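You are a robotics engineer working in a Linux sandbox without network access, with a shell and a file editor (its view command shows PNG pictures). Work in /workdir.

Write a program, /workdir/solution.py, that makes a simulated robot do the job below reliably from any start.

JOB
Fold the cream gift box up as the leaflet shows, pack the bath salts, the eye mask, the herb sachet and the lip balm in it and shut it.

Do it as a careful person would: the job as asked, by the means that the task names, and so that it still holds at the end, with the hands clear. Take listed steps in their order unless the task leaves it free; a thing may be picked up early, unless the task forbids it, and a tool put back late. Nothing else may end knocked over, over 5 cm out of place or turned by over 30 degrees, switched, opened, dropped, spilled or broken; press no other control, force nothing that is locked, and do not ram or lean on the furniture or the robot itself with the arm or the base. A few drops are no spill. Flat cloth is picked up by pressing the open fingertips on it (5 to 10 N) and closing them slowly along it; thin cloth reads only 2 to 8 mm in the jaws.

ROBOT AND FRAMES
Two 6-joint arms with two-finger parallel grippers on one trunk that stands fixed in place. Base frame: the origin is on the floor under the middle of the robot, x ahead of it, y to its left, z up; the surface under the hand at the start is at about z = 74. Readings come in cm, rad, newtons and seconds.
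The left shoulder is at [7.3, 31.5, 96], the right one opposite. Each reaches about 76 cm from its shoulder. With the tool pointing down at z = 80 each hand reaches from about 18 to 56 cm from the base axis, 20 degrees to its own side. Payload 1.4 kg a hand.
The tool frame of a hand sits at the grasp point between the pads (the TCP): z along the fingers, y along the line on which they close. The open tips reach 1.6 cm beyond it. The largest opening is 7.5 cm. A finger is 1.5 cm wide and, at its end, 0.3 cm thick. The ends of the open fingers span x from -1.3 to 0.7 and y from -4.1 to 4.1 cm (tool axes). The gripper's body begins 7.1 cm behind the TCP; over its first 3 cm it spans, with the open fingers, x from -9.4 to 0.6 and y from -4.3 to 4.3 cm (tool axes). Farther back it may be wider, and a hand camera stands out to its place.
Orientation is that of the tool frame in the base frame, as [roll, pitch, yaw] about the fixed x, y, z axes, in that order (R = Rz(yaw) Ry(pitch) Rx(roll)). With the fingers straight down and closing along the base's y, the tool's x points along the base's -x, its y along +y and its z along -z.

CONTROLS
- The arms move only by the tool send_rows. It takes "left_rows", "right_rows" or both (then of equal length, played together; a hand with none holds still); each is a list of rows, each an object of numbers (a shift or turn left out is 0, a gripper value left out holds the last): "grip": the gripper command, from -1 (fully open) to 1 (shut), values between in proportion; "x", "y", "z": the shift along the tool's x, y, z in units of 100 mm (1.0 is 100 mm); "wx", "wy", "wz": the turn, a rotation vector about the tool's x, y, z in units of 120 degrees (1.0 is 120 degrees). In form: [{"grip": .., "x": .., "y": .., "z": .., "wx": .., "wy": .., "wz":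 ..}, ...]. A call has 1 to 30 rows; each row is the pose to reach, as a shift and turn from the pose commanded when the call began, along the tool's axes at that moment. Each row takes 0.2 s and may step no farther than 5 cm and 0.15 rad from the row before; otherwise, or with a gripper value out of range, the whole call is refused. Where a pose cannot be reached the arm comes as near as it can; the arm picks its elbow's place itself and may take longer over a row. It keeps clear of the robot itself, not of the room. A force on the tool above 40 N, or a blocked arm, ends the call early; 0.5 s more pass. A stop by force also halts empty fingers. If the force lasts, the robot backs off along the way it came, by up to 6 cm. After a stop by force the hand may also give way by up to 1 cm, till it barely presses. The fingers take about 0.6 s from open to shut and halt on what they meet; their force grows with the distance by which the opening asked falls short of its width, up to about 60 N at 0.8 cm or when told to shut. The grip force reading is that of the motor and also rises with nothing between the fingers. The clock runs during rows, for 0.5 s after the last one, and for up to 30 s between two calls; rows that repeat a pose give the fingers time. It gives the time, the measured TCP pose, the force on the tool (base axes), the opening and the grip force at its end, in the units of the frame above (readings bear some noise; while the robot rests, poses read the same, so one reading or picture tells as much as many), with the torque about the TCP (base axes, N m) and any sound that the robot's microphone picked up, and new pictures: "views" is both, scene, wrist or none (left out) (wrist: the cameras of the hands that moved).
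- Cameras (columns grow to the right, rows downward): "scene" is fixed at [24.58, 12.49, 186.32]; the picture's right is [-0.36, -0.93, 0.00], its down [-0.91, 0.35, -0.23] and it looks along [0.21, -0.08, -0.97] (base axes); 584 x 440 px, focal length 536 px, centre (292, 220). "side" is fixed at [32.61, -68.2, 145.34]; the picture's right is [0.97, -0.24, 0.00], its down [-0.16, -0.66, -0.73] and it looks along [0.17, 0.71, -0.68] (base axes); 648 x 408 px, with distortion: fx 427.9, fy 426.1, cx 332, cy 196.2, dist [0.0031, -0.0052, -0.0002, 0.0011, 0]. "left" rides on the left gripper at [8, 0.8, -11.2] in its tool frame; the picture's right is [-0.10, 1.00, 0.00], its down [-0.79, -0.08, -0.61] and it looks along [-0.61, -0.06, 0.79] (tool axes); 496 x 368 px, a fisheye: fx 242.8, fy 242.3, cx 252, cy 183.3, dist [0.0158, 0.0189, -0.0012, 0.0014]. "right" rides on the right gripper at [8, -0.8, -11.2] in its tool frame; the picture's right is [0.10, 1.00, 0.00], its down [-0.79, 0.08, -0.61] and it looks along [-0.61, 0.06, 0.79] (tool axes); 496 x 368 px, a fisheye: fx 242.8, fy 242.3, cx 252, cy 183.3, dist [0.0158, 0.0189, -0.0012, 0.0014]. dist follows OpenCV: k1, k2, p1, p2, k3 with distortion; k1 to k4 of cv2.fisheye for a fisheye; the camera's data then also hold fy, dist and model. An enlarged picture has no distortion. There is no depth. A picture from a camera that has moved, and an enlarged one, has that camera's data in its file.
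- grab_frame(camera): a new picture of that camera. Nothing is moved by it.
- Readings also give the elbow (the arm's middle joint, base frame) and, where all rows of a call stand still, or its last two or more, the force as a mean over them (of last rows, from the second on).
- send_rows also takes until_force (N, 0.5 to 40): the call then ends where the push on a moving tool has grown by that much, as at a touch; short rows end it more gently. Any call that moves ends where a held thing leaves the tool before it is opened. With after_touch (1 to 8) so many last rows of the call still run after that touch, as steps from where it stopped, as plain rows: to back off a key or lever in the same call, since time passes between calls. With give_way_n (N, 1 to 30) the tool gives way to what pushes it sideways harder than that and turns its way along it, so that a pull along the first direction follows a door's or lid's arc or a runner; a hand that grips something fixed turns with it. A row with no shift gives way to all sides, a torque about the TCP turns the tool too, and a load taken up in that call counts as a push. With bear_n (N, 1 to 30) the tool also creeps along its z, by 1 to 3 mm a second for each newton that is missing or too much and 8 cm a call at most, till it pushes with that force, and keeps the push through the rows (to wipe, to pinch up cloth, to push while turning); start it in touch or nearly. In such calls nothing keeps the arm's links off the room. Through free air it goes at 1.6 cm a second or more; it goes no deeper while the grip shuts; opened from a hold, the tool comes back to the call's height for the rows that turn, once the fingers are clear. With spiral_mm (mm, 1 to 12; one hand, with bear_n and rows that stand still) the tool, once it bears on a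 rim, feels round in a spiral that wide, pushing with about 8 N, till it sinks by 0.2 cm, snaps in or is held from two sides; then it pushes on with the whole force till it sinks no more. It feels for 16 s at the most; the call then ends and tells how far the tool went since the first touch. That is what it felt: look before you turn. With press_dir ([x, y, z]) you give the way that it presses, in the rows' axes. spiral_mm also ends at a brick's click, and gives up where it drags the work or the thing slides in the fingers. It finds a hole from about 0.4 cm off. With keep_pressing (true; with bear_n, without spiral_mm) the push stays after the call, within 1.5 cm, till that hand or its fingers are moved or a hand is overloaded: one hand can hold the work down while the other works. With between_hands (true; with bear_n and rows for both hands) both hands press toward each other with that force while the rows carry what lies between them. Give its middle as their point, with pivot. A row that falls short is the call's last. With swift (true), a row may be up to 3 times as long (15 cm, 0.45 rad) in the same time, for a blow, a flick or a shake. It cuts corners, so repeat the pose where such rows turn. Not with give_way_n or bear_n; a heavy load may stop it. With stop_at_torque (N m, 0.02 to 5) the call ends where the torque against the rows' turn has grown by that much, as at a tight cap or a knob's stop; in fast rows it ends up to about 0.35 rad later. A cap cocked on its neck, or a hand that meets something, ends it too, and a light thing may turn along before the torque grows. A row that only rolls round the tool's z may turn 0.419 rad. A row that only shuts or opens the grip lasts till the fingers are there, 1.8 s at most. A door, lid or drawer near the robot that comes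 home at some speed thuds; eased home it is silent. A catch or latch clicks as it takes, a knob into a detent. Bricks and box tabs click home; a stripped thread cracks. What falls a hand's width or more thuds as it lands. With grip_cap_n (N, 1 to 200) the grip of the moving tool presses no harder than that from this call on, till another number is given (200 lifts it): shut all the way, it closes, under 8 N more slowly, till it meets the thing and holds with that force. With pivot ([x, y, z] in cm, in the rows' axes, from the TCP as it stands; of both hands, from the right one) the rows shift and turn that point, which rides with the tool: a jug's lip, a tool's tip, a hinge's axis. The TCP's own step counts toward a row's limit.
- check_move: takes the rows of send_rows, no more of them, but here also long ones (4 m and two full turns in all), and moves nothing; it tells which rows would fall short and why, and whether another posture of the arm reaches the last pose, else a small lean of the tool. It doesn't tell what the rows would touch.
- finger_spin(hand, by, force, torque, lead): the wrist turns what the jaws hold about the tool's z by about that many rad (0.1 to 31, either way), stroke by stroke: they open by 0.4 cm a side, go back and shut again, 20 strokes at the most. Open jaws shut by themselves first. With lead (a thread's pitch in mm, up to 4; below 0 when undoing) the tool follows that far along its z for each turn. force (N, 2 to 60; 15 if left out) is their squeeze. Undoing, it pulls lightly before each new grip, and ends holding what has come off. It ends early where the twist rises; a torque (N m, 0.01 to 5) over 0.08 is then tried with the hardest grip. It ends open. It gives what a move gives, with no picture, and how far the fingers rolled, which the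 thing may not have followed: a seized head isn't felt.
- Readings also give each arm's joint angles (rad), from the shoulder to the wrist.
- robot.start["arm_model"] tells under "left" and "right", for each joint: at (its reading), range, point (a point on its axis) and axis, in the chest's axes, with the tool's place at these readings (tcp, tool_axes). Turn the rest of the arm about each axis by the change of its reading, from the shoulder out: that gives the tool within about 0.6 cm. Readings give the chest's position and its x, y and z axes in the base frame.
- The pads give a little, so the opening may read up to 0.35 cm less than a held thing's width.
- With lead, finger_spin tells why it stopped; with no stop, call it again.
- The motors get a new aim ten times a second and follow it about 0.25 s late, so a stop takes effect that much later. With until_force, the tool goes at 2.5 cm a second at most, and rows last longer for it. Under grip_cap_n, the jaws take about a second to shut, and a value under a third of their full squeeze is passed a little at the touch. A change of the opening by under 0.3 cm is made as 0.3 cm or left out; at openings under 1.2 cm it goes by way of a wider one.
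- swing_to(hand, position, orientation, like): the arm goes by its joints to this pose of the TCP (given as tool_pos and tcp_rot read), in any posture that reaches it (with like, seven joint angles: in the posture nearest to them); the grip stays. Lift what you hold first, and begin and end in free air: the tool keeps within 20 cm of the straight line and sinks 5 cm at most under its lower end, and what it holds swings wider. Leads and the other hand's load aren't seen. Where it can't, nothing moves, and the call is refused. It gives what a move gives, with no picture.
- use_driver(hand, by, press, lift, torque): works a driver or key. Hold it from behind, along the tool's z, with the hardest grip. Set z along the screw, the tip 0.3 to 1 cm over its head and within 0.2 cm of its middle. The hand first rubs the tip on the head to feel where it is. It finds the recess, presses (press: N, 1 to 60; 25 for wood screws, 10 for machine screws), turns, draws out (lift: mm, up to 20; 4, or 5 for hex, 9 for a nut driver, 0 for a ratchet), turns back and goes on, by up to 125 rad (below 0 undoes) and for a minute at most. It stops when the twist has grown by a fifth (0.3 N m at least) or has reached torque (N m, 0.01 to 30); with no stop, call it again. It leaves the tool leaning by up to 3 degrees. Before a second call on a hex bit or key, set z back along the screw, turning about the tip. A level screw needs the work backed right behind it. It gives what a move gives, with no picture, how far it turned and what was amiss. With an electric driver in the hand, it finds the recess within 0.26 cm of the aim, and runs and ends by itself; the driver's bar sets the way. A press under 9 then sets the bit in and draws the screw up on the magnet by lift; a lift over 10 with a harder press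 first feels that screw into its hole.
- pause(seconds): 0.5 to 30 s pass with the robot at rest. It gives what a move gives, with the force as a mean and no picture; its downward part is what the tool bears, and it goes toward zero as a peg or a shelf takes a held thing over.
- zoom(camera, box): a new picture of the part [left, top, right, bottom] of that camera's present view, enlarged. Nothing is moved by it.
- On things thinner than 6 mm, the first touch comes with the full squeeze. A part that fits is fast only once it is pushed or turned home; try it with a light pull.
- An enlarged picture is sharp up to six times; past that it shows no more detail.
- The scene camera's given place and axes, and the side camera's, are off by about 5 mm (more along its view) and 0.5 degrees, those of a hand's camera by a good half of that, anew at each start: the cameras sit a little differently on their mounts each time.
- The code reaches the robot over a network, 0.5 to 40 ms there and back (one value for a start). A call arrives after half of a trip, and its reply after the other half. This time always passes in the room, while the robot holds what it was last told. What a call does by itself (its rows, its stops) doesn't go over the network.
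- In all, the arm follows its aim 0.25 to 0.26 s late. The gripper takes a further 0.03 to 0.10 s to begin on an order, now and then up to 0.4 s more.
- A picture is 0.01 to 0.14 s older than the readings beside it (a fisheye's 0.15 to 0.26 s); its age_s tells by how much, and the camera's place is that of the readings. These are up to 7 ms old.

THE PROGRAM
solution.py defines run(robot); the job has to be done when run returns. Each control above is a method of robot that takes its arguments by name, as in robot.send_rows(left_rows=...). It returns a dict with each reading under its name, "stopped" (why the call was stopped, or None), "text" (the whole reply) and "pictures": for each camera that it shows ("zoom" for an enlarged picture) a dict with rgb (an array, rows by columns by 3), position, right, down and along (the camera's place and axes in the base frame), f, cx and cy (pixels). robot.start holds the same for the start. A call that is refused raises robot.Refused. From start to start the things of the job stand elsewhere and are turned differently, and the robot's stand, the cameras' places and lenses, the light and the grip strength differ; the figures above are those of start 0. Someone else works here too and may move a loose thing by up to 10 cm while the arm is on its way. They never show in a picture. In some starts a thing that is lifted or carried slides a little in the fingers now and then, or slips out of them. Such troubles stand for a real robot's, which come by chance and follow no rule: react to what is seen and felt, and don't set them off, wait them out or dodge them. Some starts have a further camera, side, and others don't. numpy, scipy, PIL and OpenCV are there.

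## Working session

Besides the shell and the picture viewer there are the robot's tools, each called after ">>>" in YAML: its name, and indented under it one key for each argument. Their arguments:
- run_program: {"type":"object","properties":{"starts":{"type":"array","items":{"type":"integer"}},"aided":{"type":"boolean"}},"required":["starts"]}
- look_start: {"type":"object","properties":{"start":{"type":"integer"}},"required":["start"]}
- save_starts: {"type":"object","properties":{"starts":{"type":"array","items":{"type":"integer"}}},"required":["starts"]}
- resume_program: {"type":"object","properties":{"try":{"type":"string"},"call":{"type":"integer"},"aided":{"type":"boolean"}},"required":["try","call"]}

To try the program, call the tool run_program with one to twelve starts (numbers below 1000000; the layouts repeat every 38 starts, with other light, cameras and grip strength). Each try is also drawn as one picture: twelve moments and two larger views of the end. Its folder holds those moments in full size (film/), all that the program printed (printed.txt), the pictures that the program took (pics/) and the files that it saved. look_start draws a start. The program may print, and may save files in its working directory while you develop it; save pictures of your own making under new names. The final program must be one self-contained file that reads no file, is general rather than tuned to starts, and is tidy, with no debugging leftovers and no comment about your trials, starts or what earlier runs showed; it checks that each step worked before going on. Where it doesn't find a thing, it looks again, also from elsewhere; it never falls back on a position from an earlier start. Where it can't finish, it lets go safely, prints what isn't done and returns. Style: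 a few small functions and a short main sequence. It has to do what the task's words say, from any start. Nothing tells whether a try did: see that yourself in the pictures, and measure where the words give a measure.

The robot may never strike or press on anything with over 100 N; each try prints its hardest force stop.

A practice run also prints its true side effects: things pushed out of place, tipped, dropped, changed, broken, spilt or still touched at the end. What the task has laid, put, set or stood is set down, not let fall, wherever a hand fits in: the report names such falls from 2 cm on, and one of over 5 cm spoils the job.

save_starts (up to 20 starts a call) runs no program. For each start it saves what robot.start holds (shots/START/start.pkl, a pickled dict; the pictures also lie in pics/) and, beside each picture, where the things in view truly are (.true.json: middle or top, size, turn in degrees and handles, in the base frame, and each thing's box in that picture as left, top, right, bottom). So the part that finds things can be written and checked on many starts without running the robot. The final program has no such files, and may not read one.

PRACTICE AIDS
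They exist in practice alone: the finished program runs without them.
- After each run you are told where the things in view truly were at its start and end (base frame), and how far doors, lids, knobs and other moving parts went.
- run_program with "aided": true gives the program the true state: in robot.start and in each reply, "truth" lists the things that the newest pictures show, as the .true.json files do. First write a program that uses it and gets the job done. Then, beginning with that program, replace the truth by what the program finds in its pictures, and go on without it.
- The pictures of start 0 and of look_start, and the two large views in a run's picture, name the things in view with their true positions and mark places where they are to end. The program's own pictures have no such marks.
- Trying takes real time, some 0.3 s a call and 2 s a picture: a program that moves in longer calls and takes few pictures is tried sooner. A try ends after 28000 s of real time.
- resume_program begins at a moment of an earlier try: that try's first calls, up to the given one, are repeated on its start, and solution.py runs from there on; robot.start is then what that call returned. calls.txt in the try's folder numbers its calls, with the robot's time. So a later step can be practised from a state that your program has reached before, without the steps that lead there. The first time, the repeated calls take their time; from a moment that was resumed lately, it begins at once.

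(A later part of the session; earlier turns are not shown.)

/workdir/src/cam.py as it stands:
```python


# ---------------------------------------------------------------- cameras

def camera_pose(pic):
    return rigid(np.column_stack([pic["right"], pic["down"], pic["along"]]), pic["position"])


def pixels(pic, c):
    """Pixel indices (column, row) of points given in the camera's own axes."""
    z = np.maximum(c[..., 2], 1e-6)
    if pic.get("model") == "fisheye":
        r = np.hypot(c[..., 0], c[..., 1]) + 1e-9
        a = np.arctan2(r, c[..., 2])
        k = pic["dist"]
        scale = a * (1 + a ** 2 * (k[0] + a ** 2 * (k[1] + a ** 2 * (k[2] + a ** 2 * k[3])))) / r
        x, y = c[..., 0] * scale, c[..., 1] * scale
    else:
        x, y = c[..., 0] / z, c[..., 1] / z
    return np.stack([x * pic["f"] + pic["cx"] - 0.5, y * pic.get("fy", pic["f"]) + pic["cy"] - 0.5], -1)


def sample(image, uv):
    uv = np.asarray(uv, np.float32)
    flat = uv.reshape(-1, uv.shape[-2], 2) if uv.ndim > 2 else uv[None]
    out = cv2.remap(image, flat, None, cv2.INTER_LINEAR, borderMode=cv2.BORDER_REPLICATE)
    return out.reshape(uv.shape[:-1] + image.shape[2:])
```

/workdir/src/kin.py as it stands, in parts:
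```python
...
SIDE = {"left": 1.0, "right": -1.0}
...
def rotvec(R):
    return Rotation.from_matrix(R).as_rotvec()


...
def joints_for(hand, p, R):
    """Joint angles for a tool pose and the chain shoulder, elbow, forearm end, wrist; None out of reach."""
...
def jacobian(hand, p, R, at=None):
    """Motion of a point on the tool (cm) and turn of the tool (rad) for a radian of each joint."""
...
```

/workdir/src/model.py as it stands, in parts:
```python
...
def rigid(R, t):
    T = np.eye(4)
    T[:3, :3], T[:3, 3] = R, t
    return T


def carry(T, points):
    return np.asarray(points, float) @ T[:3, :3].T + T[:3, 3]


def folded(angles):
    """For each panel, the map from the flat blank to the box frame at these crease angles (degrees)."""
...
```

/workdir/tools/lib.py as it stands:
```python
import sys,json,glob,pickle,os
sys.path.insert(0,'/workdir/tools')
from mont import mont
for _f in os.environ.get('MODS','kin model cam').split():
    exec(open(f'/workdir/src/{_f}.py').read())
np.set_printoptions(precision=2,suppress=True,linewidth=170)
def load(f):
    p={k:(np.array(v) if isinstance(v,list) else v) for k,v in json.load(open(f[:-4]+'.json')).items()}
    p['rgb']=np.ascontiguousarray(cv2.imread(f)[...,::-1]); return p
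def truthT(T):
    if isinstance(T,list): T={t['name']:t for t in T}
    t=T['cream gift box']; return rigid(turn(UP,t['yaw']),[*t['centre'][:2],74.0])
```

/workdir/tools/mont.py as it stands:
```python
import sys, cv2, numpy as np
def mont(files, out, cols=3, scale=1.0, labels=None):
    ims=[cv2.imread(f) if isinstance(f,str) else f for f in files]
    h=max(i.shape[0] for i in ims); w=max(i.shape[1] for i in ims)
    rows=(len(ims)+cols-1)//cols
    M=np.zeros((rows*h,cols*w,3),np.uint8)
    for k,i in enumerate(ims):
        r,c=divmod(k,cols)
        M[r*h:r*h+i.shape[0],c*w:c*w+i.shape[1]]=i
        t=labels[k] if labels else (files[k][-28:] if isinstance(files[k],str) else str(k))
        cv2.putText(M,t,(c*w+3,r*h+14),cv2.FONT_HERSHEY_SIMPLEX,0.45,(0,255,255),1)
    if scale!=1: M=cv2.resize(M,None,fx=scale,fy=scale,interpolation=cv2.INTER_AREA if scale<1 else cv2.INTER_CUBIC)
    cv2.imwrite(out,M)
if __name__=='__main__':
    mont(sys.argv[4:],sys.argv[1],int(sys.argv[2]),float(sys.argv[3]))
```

View /workdir/v/a.png

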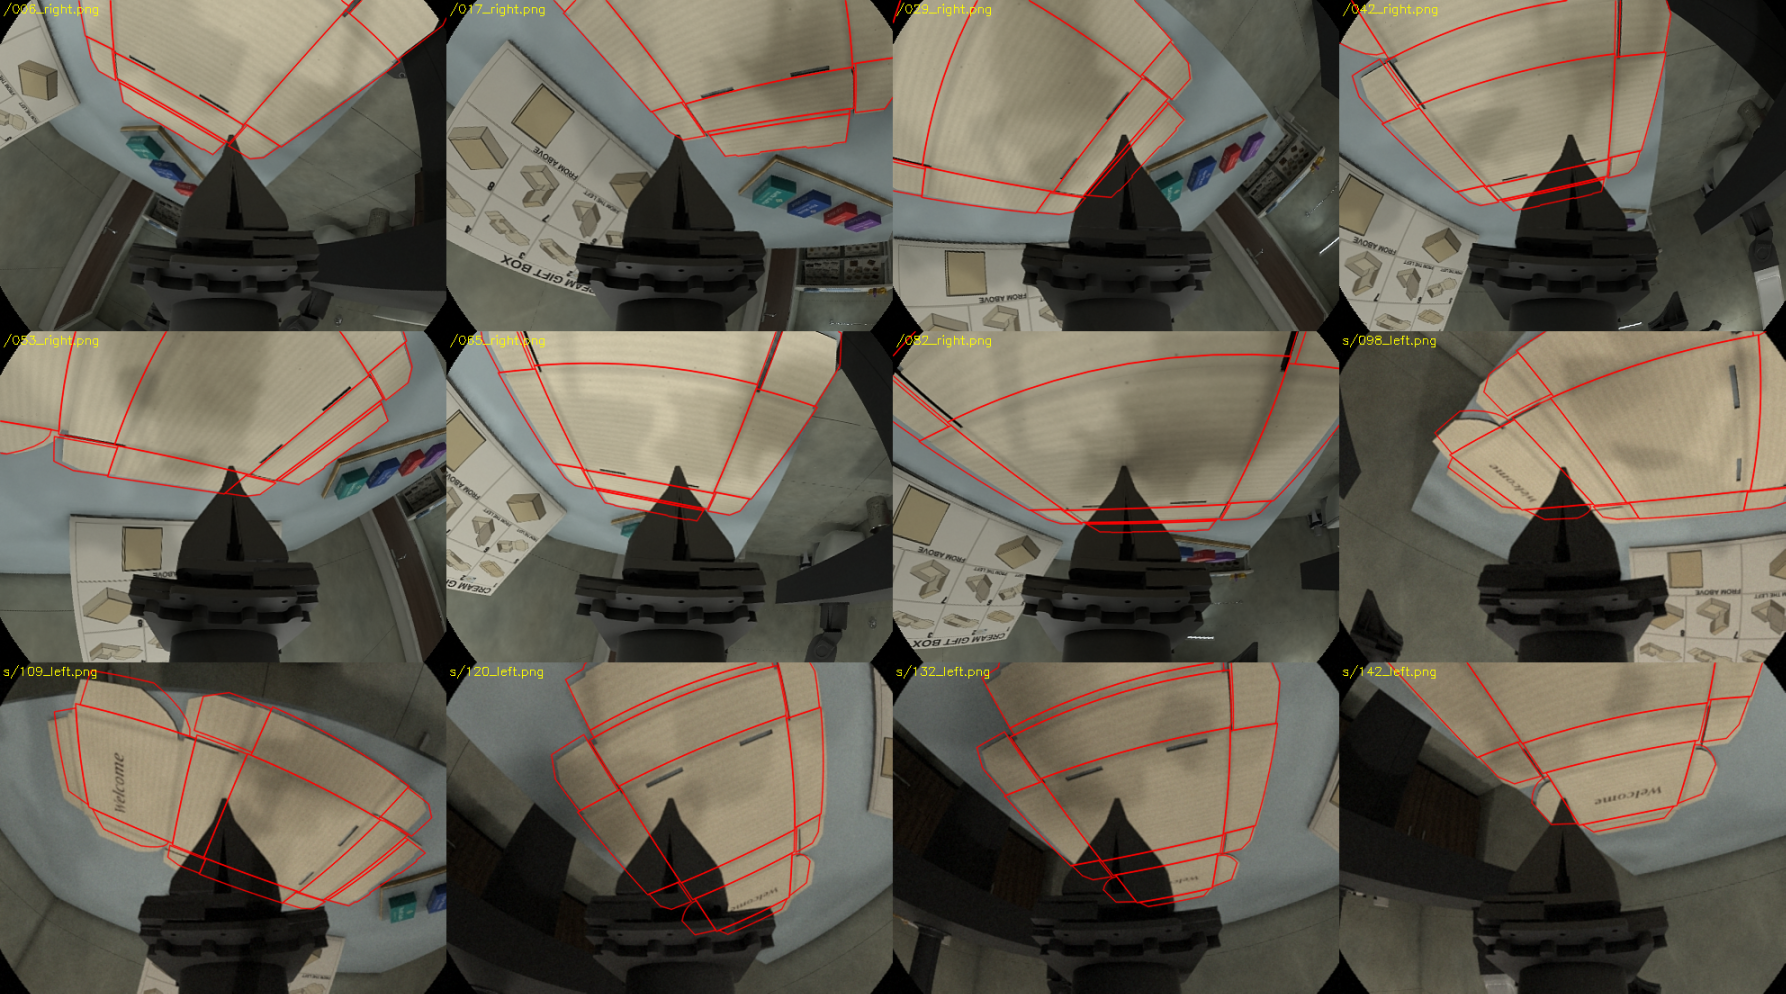

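```bash
cd /workdir; cat > tools/t2.py <<'EOF'
from lib import *
def flat_edges():
    S=20; m=np.zeros((60*S,32*S),np.uint8)
    f=lambda o:((np.array(o)+[16,22])*S*16).astype(np.int32)
    for n,(_,_,_,o) in PANELS.items(): cv2.fillPoly(m,[f(o)],1,shift=4)
    P=[];N=[]
    for n,(_,_,_,o) in PANELS.items():
        o=np.array(o)
        for a,b in zip(o,np.roll(o,-1,0)):
            L=np.linalg.norm(b-a)
            if L<0.8: continue
            t=(b-a)/L; nn=np.array([t[1],-t[0]])
            for s in np.arange(0.25,L-0.2,0.4):
                p=a+t*s
                g=lambda p:m[int((p[1]+22)*S),int((p[0]+16)*S)]
                for sg in (1,-1):
                    if not g(p+sg*nn*.2) and not g(p+sg*nn*.8): P.append(p);N.append(sg*nn)
    return np.array(P),np.array(N)
EP,EN=flat_edges()
def fitflat(p,Tb):
    rgb=cv2.GaussianBlur(p['rgb'].astype(np.float32),(0,0),0.7)
    lum=rgb.mean(2); ch=(rgb[...,0]-rgb[...,2])/(lum+10)
    C=np.linalg.inv(camera_pose(p))@Tb
    for rad in (14,10,7,4,3,2,2):
        eye=np.linalg.inv(C)[:3,3]
        facing=((eye[:2]-EP)*EN).sum(1)>0
        P=np.c_[EP,np.where(facing,0.0,0.3)]
        X=carry(C,P); u=pixels(p,X)
        t=pixels(p,carry(C,P+0.05*np.c_[-EN[:,1],EN[:,0],0*EN[:,0]]))-u
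        n=np.c_[t[:,1],-t[:,0]];n/=np.linalg.norm(n,axis=1)[:,None]
        o=pixels(p,carry(C,P+0.05*np.c_[EN,0*EN[:,0]]))-u
        n*=np.sign((n*o).sum(1))[:,None]
        s=np.arange(-rad-2,rad+2.01,0.5)
        uv=u[:,None]+n[:,None]*s[None,:,None]
        c=sample(ch,uv); l=sample(lum,uv)
        g=c[:,:-4]-c[:,4:]; g[np.minimum(l[:,:-4],l[:,4:])<55]=0
        g2=g[:,2:-2]; k=g2.argmax(1)+2; i=np.arange(len(k))
        a,b_,d=g[i,k-1],g[i,k],g[i,k+1]
        off=s[2:-2][k]+0.25*np.clip((a-d)/(a-2*b_+d-1e-9),-1,1)
        ok=(b_>0.12)&(u[:,0]>5)&(u[:,0]<490)&(u[:,1]>5)&(u[:,1]<362)&(X[:,2]>2)
        J=[]
        for j in range(6):
            d=np.zeros(6);d[j]=1e-3
            J.append(((pixels(p,X+d[:3]+np.cross(d[3:],X))-u)*n).sum(1)/1e-3)
        J=np.array(J).T[ok];r=off[ok];x=np.zeros(6)
        for it in range(4):
            w=1/(1+((r-J@x)/(rad/4))**2)
            H=J.T@(J*w[:,None])+np.diag([1,1,1,400,400,400])
            x=np.linalg.solve(H,J.T@(w*r))
        C=rigid(Rotation.from_rotvec(x[3:]).as_matrix(),x[:3])@C
    return C,ok.sum(),np.median(abs(r-J@x)),np.sqrt(np.diag(np.linalg.inv(H)))
if __name__=='__main__':
    L=pickle.load(open('runs/009_start22/log.pkl','rb'))
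    fs=sorted(f for f in glob.glob('runs/009_start22/pics/*.png') if '/000' not in f)
    out=[]
    for f in fs:
        k=int(os.path.basename(f)[:3]);h=f[:-4].split('_')[-1]
        p=load(f); cmd,r=min(L,key=lambda e:np.linalg.norm(np.array(e[1][h+'_tool_pos'])+Rotation.from_euler('xyz',e[1][h+'_tcp_rot']).as_matrix()@[8,0.8*SIDE[h],-11.2]-p['position']))
        Tb=truthT(r['truth'])
        C,n,res,sd=fitflat(p,Tb)
        Tc=Tb@np.linalg.inv(C); E=Tc@np.linalg.inv(camera_pose(p))
        R=Rotation.from_euler('xyz',r[h+'_tcp_rot']).as_matrix(); tp=np.array(r[h+'_tool_pos'])+1.6*R[:,2]
        q=np.delete(r[h+'_joint angles'],2); qc=joints_for(h,*cmd[h])[0]
        e=carry(E,tp)-tp; w=rotvec(E[:3,:3])
        dq=np.linalg.solve(jacobian(h,np.array(r[h+'_tool_pos']),R,tp),np.r_[e,w])
        print(k,h[0],n,'%.2f'%res,'tip',e,'rot',np.degrees(w).round(1),'dq',(dq*1000).round(0),'cmd-q',((qc-q)*1000).round(0))
        out.append((h,q,qc,E,tp,R,sd))
    pickle.dump(out,open('v/cal.pkl','wb'))
EOF
python3 tools/t2.py
```

```text
6 r 136 0.08 tip [-0.03 -0.6   0.41] rot [-0.3  0.2  0.4] dq [-12. -22.   7.  23.  -9. -16.] cmd-q [ -5.  14. -11.   6.   8.  11.]
8 r 126 0.10 tip [ 0.14 -0.8   0.36] rot [-0.4  0.2 -0. ] dq [-18. -20.   8.  21.  -8. -16.] cmd-q [  4. -16.   4.  -5.  -4.  -3.]
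11 r 130 0.08 tip [ 0.13 -0.8   0.38] rot [-0.2  0.2  0.1] dq [-18. -22.  11.  19. -10. -17.] cmd-q [  2.   9.   8. -10.   8.   7.]
15 r 128 0.08 tip [-0.19 -0.34  0.15] rot [0.2 0.3 0.3] dq [ -5. -18.  26.  -7.  -9.  -7.] cmd-q [ -5. -18.   4.  -8.   4.   3.]
17 r 125 0.09 tip [ 0.01 -0.58  0.16] rot [0.2 0.3 0.1] dq [-12. -19.  27.  -9. -12. -10.] cmd-q [ -0.  15. -15.   8. -11.   3.]
20 r 127 0.08 tip [-0.23 -0.32  0.15] rot [0.1 0.2 0.3] dq [ -3. -19.  28.  -8.  -6.  -6.] cmd-q [ -5. -20.   6.  -9.  -4.   6.]
24 r 129 0.09 tip [-0.02 -0.64  0.21] rot [ 0.  -0.1 -0.1] dq [-11. -18.  24.  -2.  -2.  -9.] cmd-q [ -3.  13. -11.  10.  10. -10.]
26 r 122 0.09 tip [ 0.17 -0.89  0.17] rot [-0.  -0.  -0.4] dq [-18. -17.  23.  -1.  -3. -12.] cmd-q [  4. -18.  13. -16.  -9.  14.]
29 r 123 0.09 tip [ 0.03 -0.74  0.18] rot [-0.   0.1 -0. ] dq [-14. -15.  19.   4.  -4. -14.] cmd-q [ -7. -22.  15. -16. -11.   9.]
33 r 151 0.12 tip [-0.29 -0.16  0.5 ] rot [ 0.1 -0.1 -0.3] dq [ -1. -25.  25.  -4.   0.   4.] cmd-q [ -3.  14. -14.  11.   8.  -7.]
35 r 144 0.12 tip [-0.24 -0.22  0.44] rot [-0.1 -0.1 -0.3] dq [ -1. -20.  20.  -0.   2.   3.] cmd-q [ -3. -19.  12. -13.  -6.   9.]
38 r 146 0.11 tip [-0.28 -0.14  0.42] rot [ 0.  -0.  -0.1] dq [ -0. -21.  22.  -2.   0.   2.] cmd-q [ -6. -22.  16. -10.  -2.   5.]
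42 r 159 0.11 tip [ 0.21 -0.6   0.31] rot [ 0.  -0.1 -0.5] dq [-16. -10.   4.   8.  -1.  -8.] cmd-q [  4. -15.   5.  -3.   6.  -7.]
44 r 158 0.10 tip [ 0.11 -0.44  0.35] rot [-0.  -0.1 -0.1] dq [-10. -11.   3.   9.   0.  -8.] cmd-q [ -5.  -0.  -7.  -1. -11.   4.]
47 r 158 0.11 tip [ 0.2  -0.57  0.32] rot [-0.1 -0.1 -0.5] dq [-14. -10.   3.   8.   1.  -6.] cmd-q [  2. -19.  12.  -8.  -9.  -9.]
51 r 157 0.11 tip [-0.41 -0.42  0.37] rot [-0.1 -0.3 -0.3] dq [ -2. -29.  34.  -9.   5.   1.] cmd-q [-6. 10. -8.  2. -9. -7.]
53 r 157 0.12 tip [-0.27 -0.66  0.29] rot [-0.  -0.2 -0.5] dq [ -9. -26.  33.  -9.   1.  -2.] cmd-q [  3. -20.   9. -11.   1.   5.]
56 r 154 0.10 tip [-0.42 -0.4   0.28] rot [-0.1 -0.2 -0.3] dq [ -2. -26.  33.  -8.   4.   1.] cmd-q [ -4. -14.   4.  -9.  -6.  -5.]
60 r 149 0.08 tip [-0.08 -0.52  0.39] rot [-0.1  0.   0.1] dq [-10. -20.  11.  13.  -4. -11.] cmd-q [-5. -7. -7.  6. -8. -4.]
62 r 150 0.09 tip [ 0.08 -0.68  0.36] rot [-0.1  0.1 -0.1] dq [-15. -18.   9.  13.  -5. -12.] cmd-q [  0. -13.   5.  -8.   4.   6.]
65 r 149 0.08 tip [ 0.07 -0.65  0.41] rot [-0.1  0.1 -0.1] dq [-15. -19.   8.  15.  -5. -12.] cmd-q [  4.  12. -14.  -8.   9.  13.]
78 r 143 0.07 tip [-0.05 -0.7   0.42] rot [0.  0.  0.1] dq [-14. -22.  20.   6.  -8. -14.] cmd-q [ -1.  26.   9. -24.  -7.   8.]
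79 r 142 0.08 tip [-0.01 -0.63  0.55] rot [ 0.2 -0.1  0.1] dq [-14. -25.  20.   4.  -9. -13.] cmd-q [-1. 49. 20. 33. 14.  1.]
80 r 141 0.07 tip [ 0.05 -0.58  0.74] rot [ 0.5 -0.3  0.1] dq [-14. -30.  23.   1. -10. -12.] cmd-q [ -1. 109.  44.  45.  27.   3.]
82 r 142 0.07 tip [-0.03 -0.8   0.43] rot [ 0.   0.1 -0.1] dq [-16. -24.  22.   5.  -8. -13.] cmd-q [-2.  6.  3. -2.  4. -2.]
90 l 166 0.14 tip [-0.01  0.77  0.06] rot [ 0.9  1.4 -1.7] dq [-12.  20. -42.  51. -12. -40.] cmd-q [ -5.  18. -15.   9.  -6.  -4.]
92 l 183 0.14 tip [ 0.12  0.96 -0.01] rot [ 0.7  1.6 -1.4] dq [-18.  25. -48.  54. -15. -41.] cmd-q [  7. -27.  15. -20.   9.   7.]
95 l 183 0.17 tip [0.15 0.95 0.06] rot [ 0.8  1.5 -1.5] dq [-18.  21. -45.  52. -15. -41.] cmd-q [  4.  18. -18.  15.   9.   5.]
98 l 144 0.11 tip [ 0.36  1.23 -0.27] rot [ 1.2  0.6 -1.4] dq [-24.   6.  -8.  35. -13. -48.] cmd-q [  5. -21.   7.  -6.   8.   6.]
101 l 145 0.15 tip [ 0.2   1.07 -0.19] rot [ 1.3  0.6 -1.7] dq [-19.   5. -10.  39. -14. -49.] cmd-q [ -5.  12.  -7.   8. -11.  -6.]
103 l 144 0.13 tip [ 0.18  1.04 -0.21] rot [ 1.2  0.5 -1.8] dq [-18.   4.  -8.  36. -14. -50.] cmd-q [ -5.  12. -10.   6.  10.   4.]
107 l 261 0.16 tip [ 0.24  1.19 -0.08] rot [ 1.1  1.2 -1.5] dq [-25.   4. -10.  36. -18. -48.] cmd-q [  5.  12. -10.  10.   7.   8.]
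109 l 248 0.12 tip [ 0.02  1.05 -0.15] rot [ 1.2  1.3 -1.8] dq [-18.   6. -10.  35. -15. -47.] cmd-q [ -7. -22.  13. -13. -13. -10.]
112 l 240 0.16 tip [ 0.04  1.06 -0.13] rot [ 1.1  1.3 -1.8] dq [-19.   6.  -9.  35. -17. -49.] cmd-q [ -2. -21.   7.  -8.  14.   8.]
115 l 167 0.15 tip [0.16 0.33 0.02] rot [ 1.1  1.4 -1.7] dq [-11.  13. -27.  43.  -9. -39.] cmd-q [ -8. -12. -14.  16.  -8. -12.]
118 l 154 0.14 tip [0.29 0.49 0.06] rot [ 1.   1.6 -1.4] dq [-18.  13. -31.  47. -13. -41.] cmd-q [  5. -11.  13. -12.  11.   7.]
120 l 165 0.13 tip [0.29 0.48 0.09] rot [ 1.   1.5 -1.3] dq [-17.  12. -30.  46. -13. -39.] cmd-q [ 5. 12. -4. -2. 10. -3.]
124 l 222 0.15 tip [-0.16  0.75 -0.17] rot [ 1.3  1.2 -1.9] dq [-15.   1.  -8.  35. -20. -45.] cmd-q [ -1. -16.   3.  -9.  13.  -8.]
126 l 210 0.14 tip [-0.07  0.84 -0.11] rot [ 1.6  1.  -1.9] dq [-16.  -1.  -8.  36. -17. -47.] cmd-q [ -3.   8. -11.   9. -11.   3.]
128 l 211 0.14 tip [-0.12  0.78 -0.12] rot [ 1.5  1.  -1.8] dq [-15.  -1.  -6.  33. -17. -45.] cmd-q [ -8.  12.  -9.  10. -11.  -6.]
132 l 182 0.16 tip [0.31 0.42 0.2 ] rot [ 0.2  1.1 -1.4] dq [-15.  18. -41.  49. -10. -40.] cmd-q [ -2.  15. -13.  13.   8.   3.]
134 l 171 0.15 tip [0.27 0.4  0.14] rot [ 0.3  1.2 -1.3] dq [-14.  20. -43.  51.  -8. -37.] cmd-q [ -0. -17.   2.  -8.  -8.  -4.]
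137 l 177 0.12 tip [0.36 0.48 0.2 ] rot [ 0.2  1.1 -1.2] dq [-17.  17. -40.  48. -10. -38.] cmd-q [ 5. 11. -8.  3. 13. 10.]
140 l 148 0.21 tip [ 0.56  0.87 -0.12] rot [ 0.9  0.4 -1.1] dq [-21.  14. -26.  46.  -6. -44.] cmd-q [  2.  15. -17.  13.   6.   1.]
142 l 148 0.15 tip [ 0.38  0.72 -0.16] rot [ 1.   0.6 -1.5] dq [-16.  20. -35.  53.  -7. -45.] cmd-q [ -5. -25.  18. -18. -10.  -2.]
145 l 149 0.17 tip [ 0.36  0.71 -0.13] rot [ 0.9  0.5 -1.5] dq [-16.  16. -29.  49.  -7. -45.] cmd-q [ -7.  15. -15.  17. -12.  -8.]
155 l 135 0.12 tip [ 0.17  0.72 -0.02] rot [ 1.2  0.6 -1.7] dq [-14.   4. -19.  43. -12. -44.] cmd-q [-2. 51. 22. 33. 12. -1.]
156 l 131 0.12 tip [0.28 0.76 0.12] rot [ 1.   0.4 -1.6] dq [-16.   1. -17.  41. -12. -44.] cmd-q [ -1. 113.  49.  42.  27.   2.]
157 l 130 0.17 tip [0.37 0.66 0.36] rot [ 0.8  0.3 -1.6] dq [-17.  -2. -20.  44. -13. -43.] cmd-q [ -1. 113.  49.  42.  27.   2.]
158 l 134 0.14 tip [ 0.2   0.83 -0.03] rot [ 1.2  0.6 -1.5] dq [-17.   3. -16.  41. -12. -43.] cmd-q [-2. 14.  5. 13.  4.  1.]
```

```bash
cd /workdir
cat > tools/t3.py <<'EOF'
from lib import *
ims=[]
for s in (0,1,4,7,16,19,22,23):
    d=pickle.load(open(f'shots/{s}/start.pkl','rb'))
    h='right'
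    p=d['pictures'][h]
    R=Rotation.from_euler('xyz',d[h+'_tcp_rot']).as_matrix()
    T=np.linalg.inv(camera_pose(p))@rigid(R,d[h+'_tool_pos'])
    if s<2: print(np.linalg.inv(T).round(4).tolist())
    for y in (-3.85,3.85):
        u=pixels(p,carry(T,[0.45,y,1.6]))
        x0,y0=(u-20).astype(int)
        im=cv2.resize(p['rgb'][y0:y0+40,x0:x0+40,::-1],None,fx=5,fy=5,interpolation=cv2.INTER_CUBIC)
        cv2.circle(im,tuple(((u-[x0,y0]+.5)*5).astype(int)),2,(0,0,255),-1)
        ims.append(im)
mont(ims,'v/a.png',8,1)
EOF
python3 tools/t3.py
```

```text
[[0.0957, -0.7873, -0.6093, 8.0013], [0.9954, 0.076, 0.0581, -0.8109], [0.0005, -0.612, 0.7909, -11.1217], [0.0, 0.0, 0.0, 1.0]]
[[0.0966, -0.7882, -0.6077, 7.9971], [0.9953, 0.0761, 0.0595, -0.8325], [-0.0007, -0.6106, 0.7918, -11.1049], [0.0, 0.0, 0.0, 1.0]]
```

View /workdir/v/a.png

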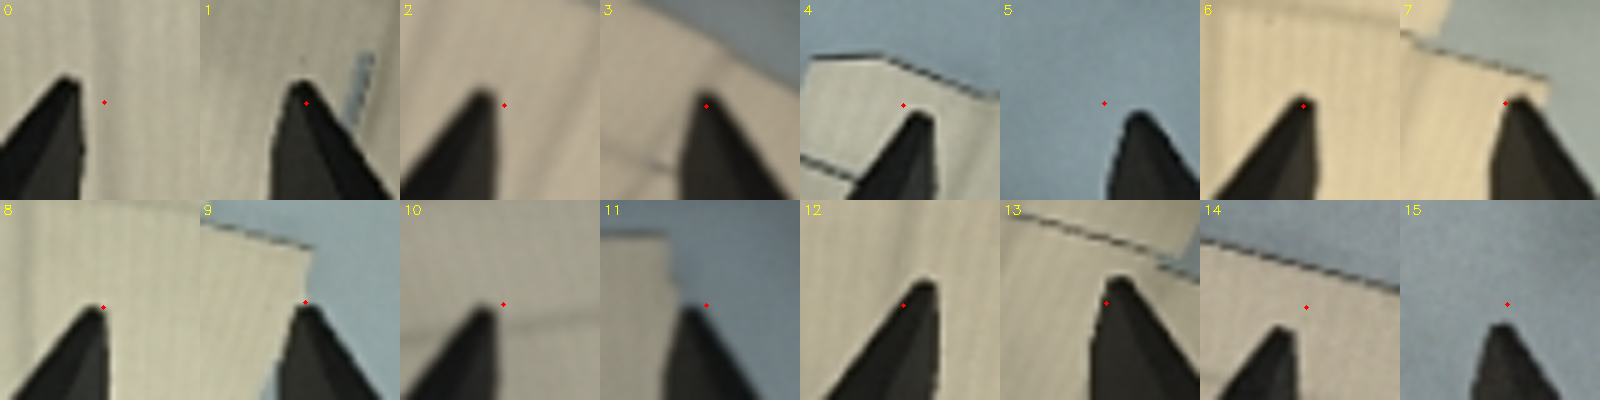

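```bash
cd /workdir; wc -l src/*.py tools/*.py; cat src/kin.py src/model.py src/cam.py
```

```text
   27 src/cam.py
   79 src/kin.py
   62 src/model.py
   18 src/x1.py
   22 src/x2.py
   17 src/x3.py
   27 src/x4.py
   98 src/x_basic.py
   12 tools/lib.py
   15 tools/mont.py
   10 tools/rect.py
   14 tools/t1.py
   68 tools/t2.py
   16 tools/t3.py
  485 total
import numpy as np
import cv2
from scipy.spatial.transform import Rotation

SIDE = {"left": 1.0, "right": -1.0}
JOINT_LOW = np.array([-2.583, -1.536, 0.035, -1.536, 0.035, -2.059])
JOINT_HIGH = np.array([3.019, 2.059, 3.054, 1.536, 3.107, 2.059])
UP = np.array([0.0, 0.0, 1.0])


def unit(v):
    v = np.asarray(v, float)
    return v / np.linalg.norm(v)


def turn(axis, degrees):
    return Rotation.from_rotvec(unit(axis) * np.radians(degrees)).as_matrix()


def rotvec(R):
    return Rotation.from_matrix(R).as_rotvec()


def frame(z, x):
    """Tool axes with the fingers along z and the hand camera towards x."""
    z = unit(z)
    x = unit(np.asarray(x, float) - z * np.dot(x, z))
    return np.column_stack([x, np.cross(z, x), z])


def joints_for(hand, p, R):
    """Joint angles for a tool pose and the chain shoulder, elbow, forearm end, wrist; None out of reach."""
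    m = np.array([1.0, -SIDE[hand], 1.0])
    x, z = R[:, 0] * m, R[:, 2] * m
    wrist = p * m - 16.63 * z - 4.4 * x
    base = np.array([6.0, -30.0, 96.0])
    d = wrist - base
    q1 = np.arctan2(d[1], d[0])
    out = np.array([np.cos(q1), np.sin(q1), 0.0])
    n = np.array([-out[1], out[0], 0.0])
    q5 = np.arccos(np.clip(z @ n, -1, 1))
    pitch = np.arctan2(z @ out, z[2])
    u = np.sin(pitch) * out + np.cos(pitch) * UP
    fore = wrist - 7.4 * u
    shoulder = base + 2.0 * out
    r, h = (fore - shoulder) @ out, (fore - shoulder)[2]
    a, b = 26.4, np.hypot(24.5, 6.0)
    c = (r * r + h * h - a * a - b * b) / (2 * a * b)
    if abs(c) > 1:
        return None
    bend = np.arccos(c)
    q2 = np.arctan2(r, h) - np.arctan2(b * np.sin(bend), a + b * np.cos(bend))
    q3 = bend + np.arctan2(6.0, 24.5)
    q4 = (pitch - q2 - q3 + np.pi) % (2 * np.pi) - np.pi
    x0 = np.cross(n, u)
    q6 = np.arctan2(np.cross(x0, x) @ z, x0 @ x)
    elbow = shoulder + a * (np.sin(q2) * out + np.cos(q2) * UP)
    return np.array([q1, q2, q3, q4, q5, q6]), np.array([shoulder, elbow, fore, wrist]) * m


def joint_margin(hand, p, R):
    """How far (rad) the pose lies inside the joints' ranges; negative where it can't be reached."""
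    found = joints_for(hand, p, R)
    if found is None:
        return -1.0
    q = found[0]
    return float(min((q - JOINT_LOW).min(), (JOINT_HIGH - q).min(), q[2] - 0.35))


def jacobian(hand, p, R, at=None):
    """Motion of a point on the tool (cm) and turn of the tool (rad) for a radian of each joint."""
    q, (shoulder, elbow, fore, wrist) = joints_for(hand, p, R)
    s = -SIDE[hand]
    n = np.array([-s * np.sin(q[0]), np.cos(q[0]), 0.0])
    u = unit(wrist - fore)
    axes = [s * UP, n, n, n, s * np.cross(n, u), s * R[:, 2]]
    points = [np.array([6.0, 30.0 * SIDE[hand], 96.0]), shoulder, elbow, fore, wrist, wrist]
    at = p if at is None else at
    return np.array([np.r_[np.cross(a, at - o), a] for a, o in zip(axes, points)]).T


# ---------------------------------------------------------------- the box
# Box frame (cm): origin under the middle of the floor, x to its right side, y to the lid, z up.

TABLE = 74.0
CARD = 0.3


def mirrored(half):
    return half + [(-x, y) for x, y in reversed(half)]


def box_panels():
    """name: (parent, a point of the crease, the way out from the crease, outline in the flat blank)"""
    panels = {
        "floor": (None, (0, 0), (0, 0), mirrored([(8.65, -7.91), (8.65, 7.91)])),
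        "front": ("floor", (0, -7.91), (0, -1), mirrored([(8.62, -7.91), (8.77, -8.4), (8.77, -12.81)])),
        "top": ("front", (0, -12.81), (0, -1), mirrored([(8.33, -12.81), (8.33, -13.5)])),
        "inner": ("top", (0, -13.5), (0, -1), mirrored([(8.32, -13.5), (8.03, -18.08), (6.5, -18.08), (6.2, -18.38),
                                                       (3.22, -18.38), (2.95, -18.08)])),
        "back": ("floor", (0, 7.91), (0, 1), mirrored([(8.6, 7.91), (8.6, 12.81)])),
        "lid": ("back", (0, 12.81), (0, 1), mirrored([(8.22, 12.81), (8.22, 27.6)])),
        "flap": ("lid", (0, 27.6), (0, 1), mirrored([(7.68, 27.6), (6.5, 31.62)])),
    }
    for s, tag in ((1, "+"), (-1, "-")):
        for name, parent, at, out, outline in (
            ("side", "floor", (8.65, 0), (1, 0), [(8.65, -7.57), (13.5, -7.57), (13.5, 7.57), (8.65, 7.57)]),
            ("front ear", "side" + tag, (0, -7.57), (0, -1),
             [(8.95, -7.57), (8.95, -13.45), (12.28, -13.45), (13.3, -11.43), (13.3, -7.57)]),
            ("back ear", "side" + tag, (0, 7.57), (0, 1),
             [(8.95, 7.57), (13.28, 7.57), (13.28, 11.2), (12.26, 13.17), (8.95, 13.17)]),
            ("wing", "lid", (8.2, 0), (1, 0), [(8.2, 13.44), (8.95, 13.6), (9.75, 14.12), (10.6, 15.05), (11.4, 16.25),
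                                               (12.22, 17.88), (12.22, 25.25), (8.2, 26.86)]),
        ):
            panels[name + tag] = (parent, (s * at[0], at[1]), (s * out[0], out[1]), [(s * x, y) for x, y in outline])
    return panels


PANELS = box_panels()
SLOTS = [[(s * 2.9, -7.45), (s * 6.55, -7.45), (s * 6.55, -6.96), (s * 2.9, -6.96)] for s in (1, -1)]


def rigid(R, t):
    T = np.eye(4)
    T[:3, :3], T[:3, 3] = R, t
    return T


def carry(T, points):
    return np.asarray(points, float) @ T[:3, :3].T + T[:3, 3]


def folded(angles):
    """For each panel, the map from the flat blank to the box frame at these crease angles (degrees)."""
    maps = {"floor": np.eye(4)}
    for name, (parent, at, out, _) in PANELS.items():
        if parent:
            R = turn(np.cross([*out, 0], UP), angles.get(name, 0.0))
            pivot = np.array([*at, CARD / 2])
            maps[name] = maps[parent] @ rigid(R, pivot - R @ pivot)
    return maps


# ---------------------------------------------------------------- cameras

def camera_pose(pic):
    return rigid(np.column_stack([pic["right"], pic["down"], pic["along"]]), pic["position"])


def pixels(pic, c):
    """Pixel indices (column, row) of points given in the camera's own axes."""
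    z = np.maximum(c[..., 2], 1e-6)
    if pic.get("model") == "fisheye":
        r = np.hypot(c[..., 0], c[..., 1]) + 1e-9
        a = np.arctan2(r, c[..., 2])
        k = pic["dist"]
        scale = a * (1 + a ** 2 * (k[0] + a ** 2 * (k[1] + a ** 2 * (k[2] + a ** 2 * k[3])))) / r
        x, y = c[..., 0] * scale, c[..., 1] * scale
    else:
        x, y = c[..., 0] / z, c[..., 1] / z
    return np.stack([x * pic["f"] + pic["cx"] - 0.5, y * pic.get("fy", pic["f"]) + pic["cy"] - 0.5], -1)


def sample(image, uv):
    uv = np.asarray(uv, np.float32)
    flat = uv.reshape(-1, uv.shape[-2], 2) if uv.ndim > 2 else uv[None]
    out = cv2.remap(image, flat, None, cv2.INTER_LINEAR, borderMode=cv2.BORDER_REPLICATE)
    return out.reshape(uv.shape[:-1] + image.shape[2:])
```

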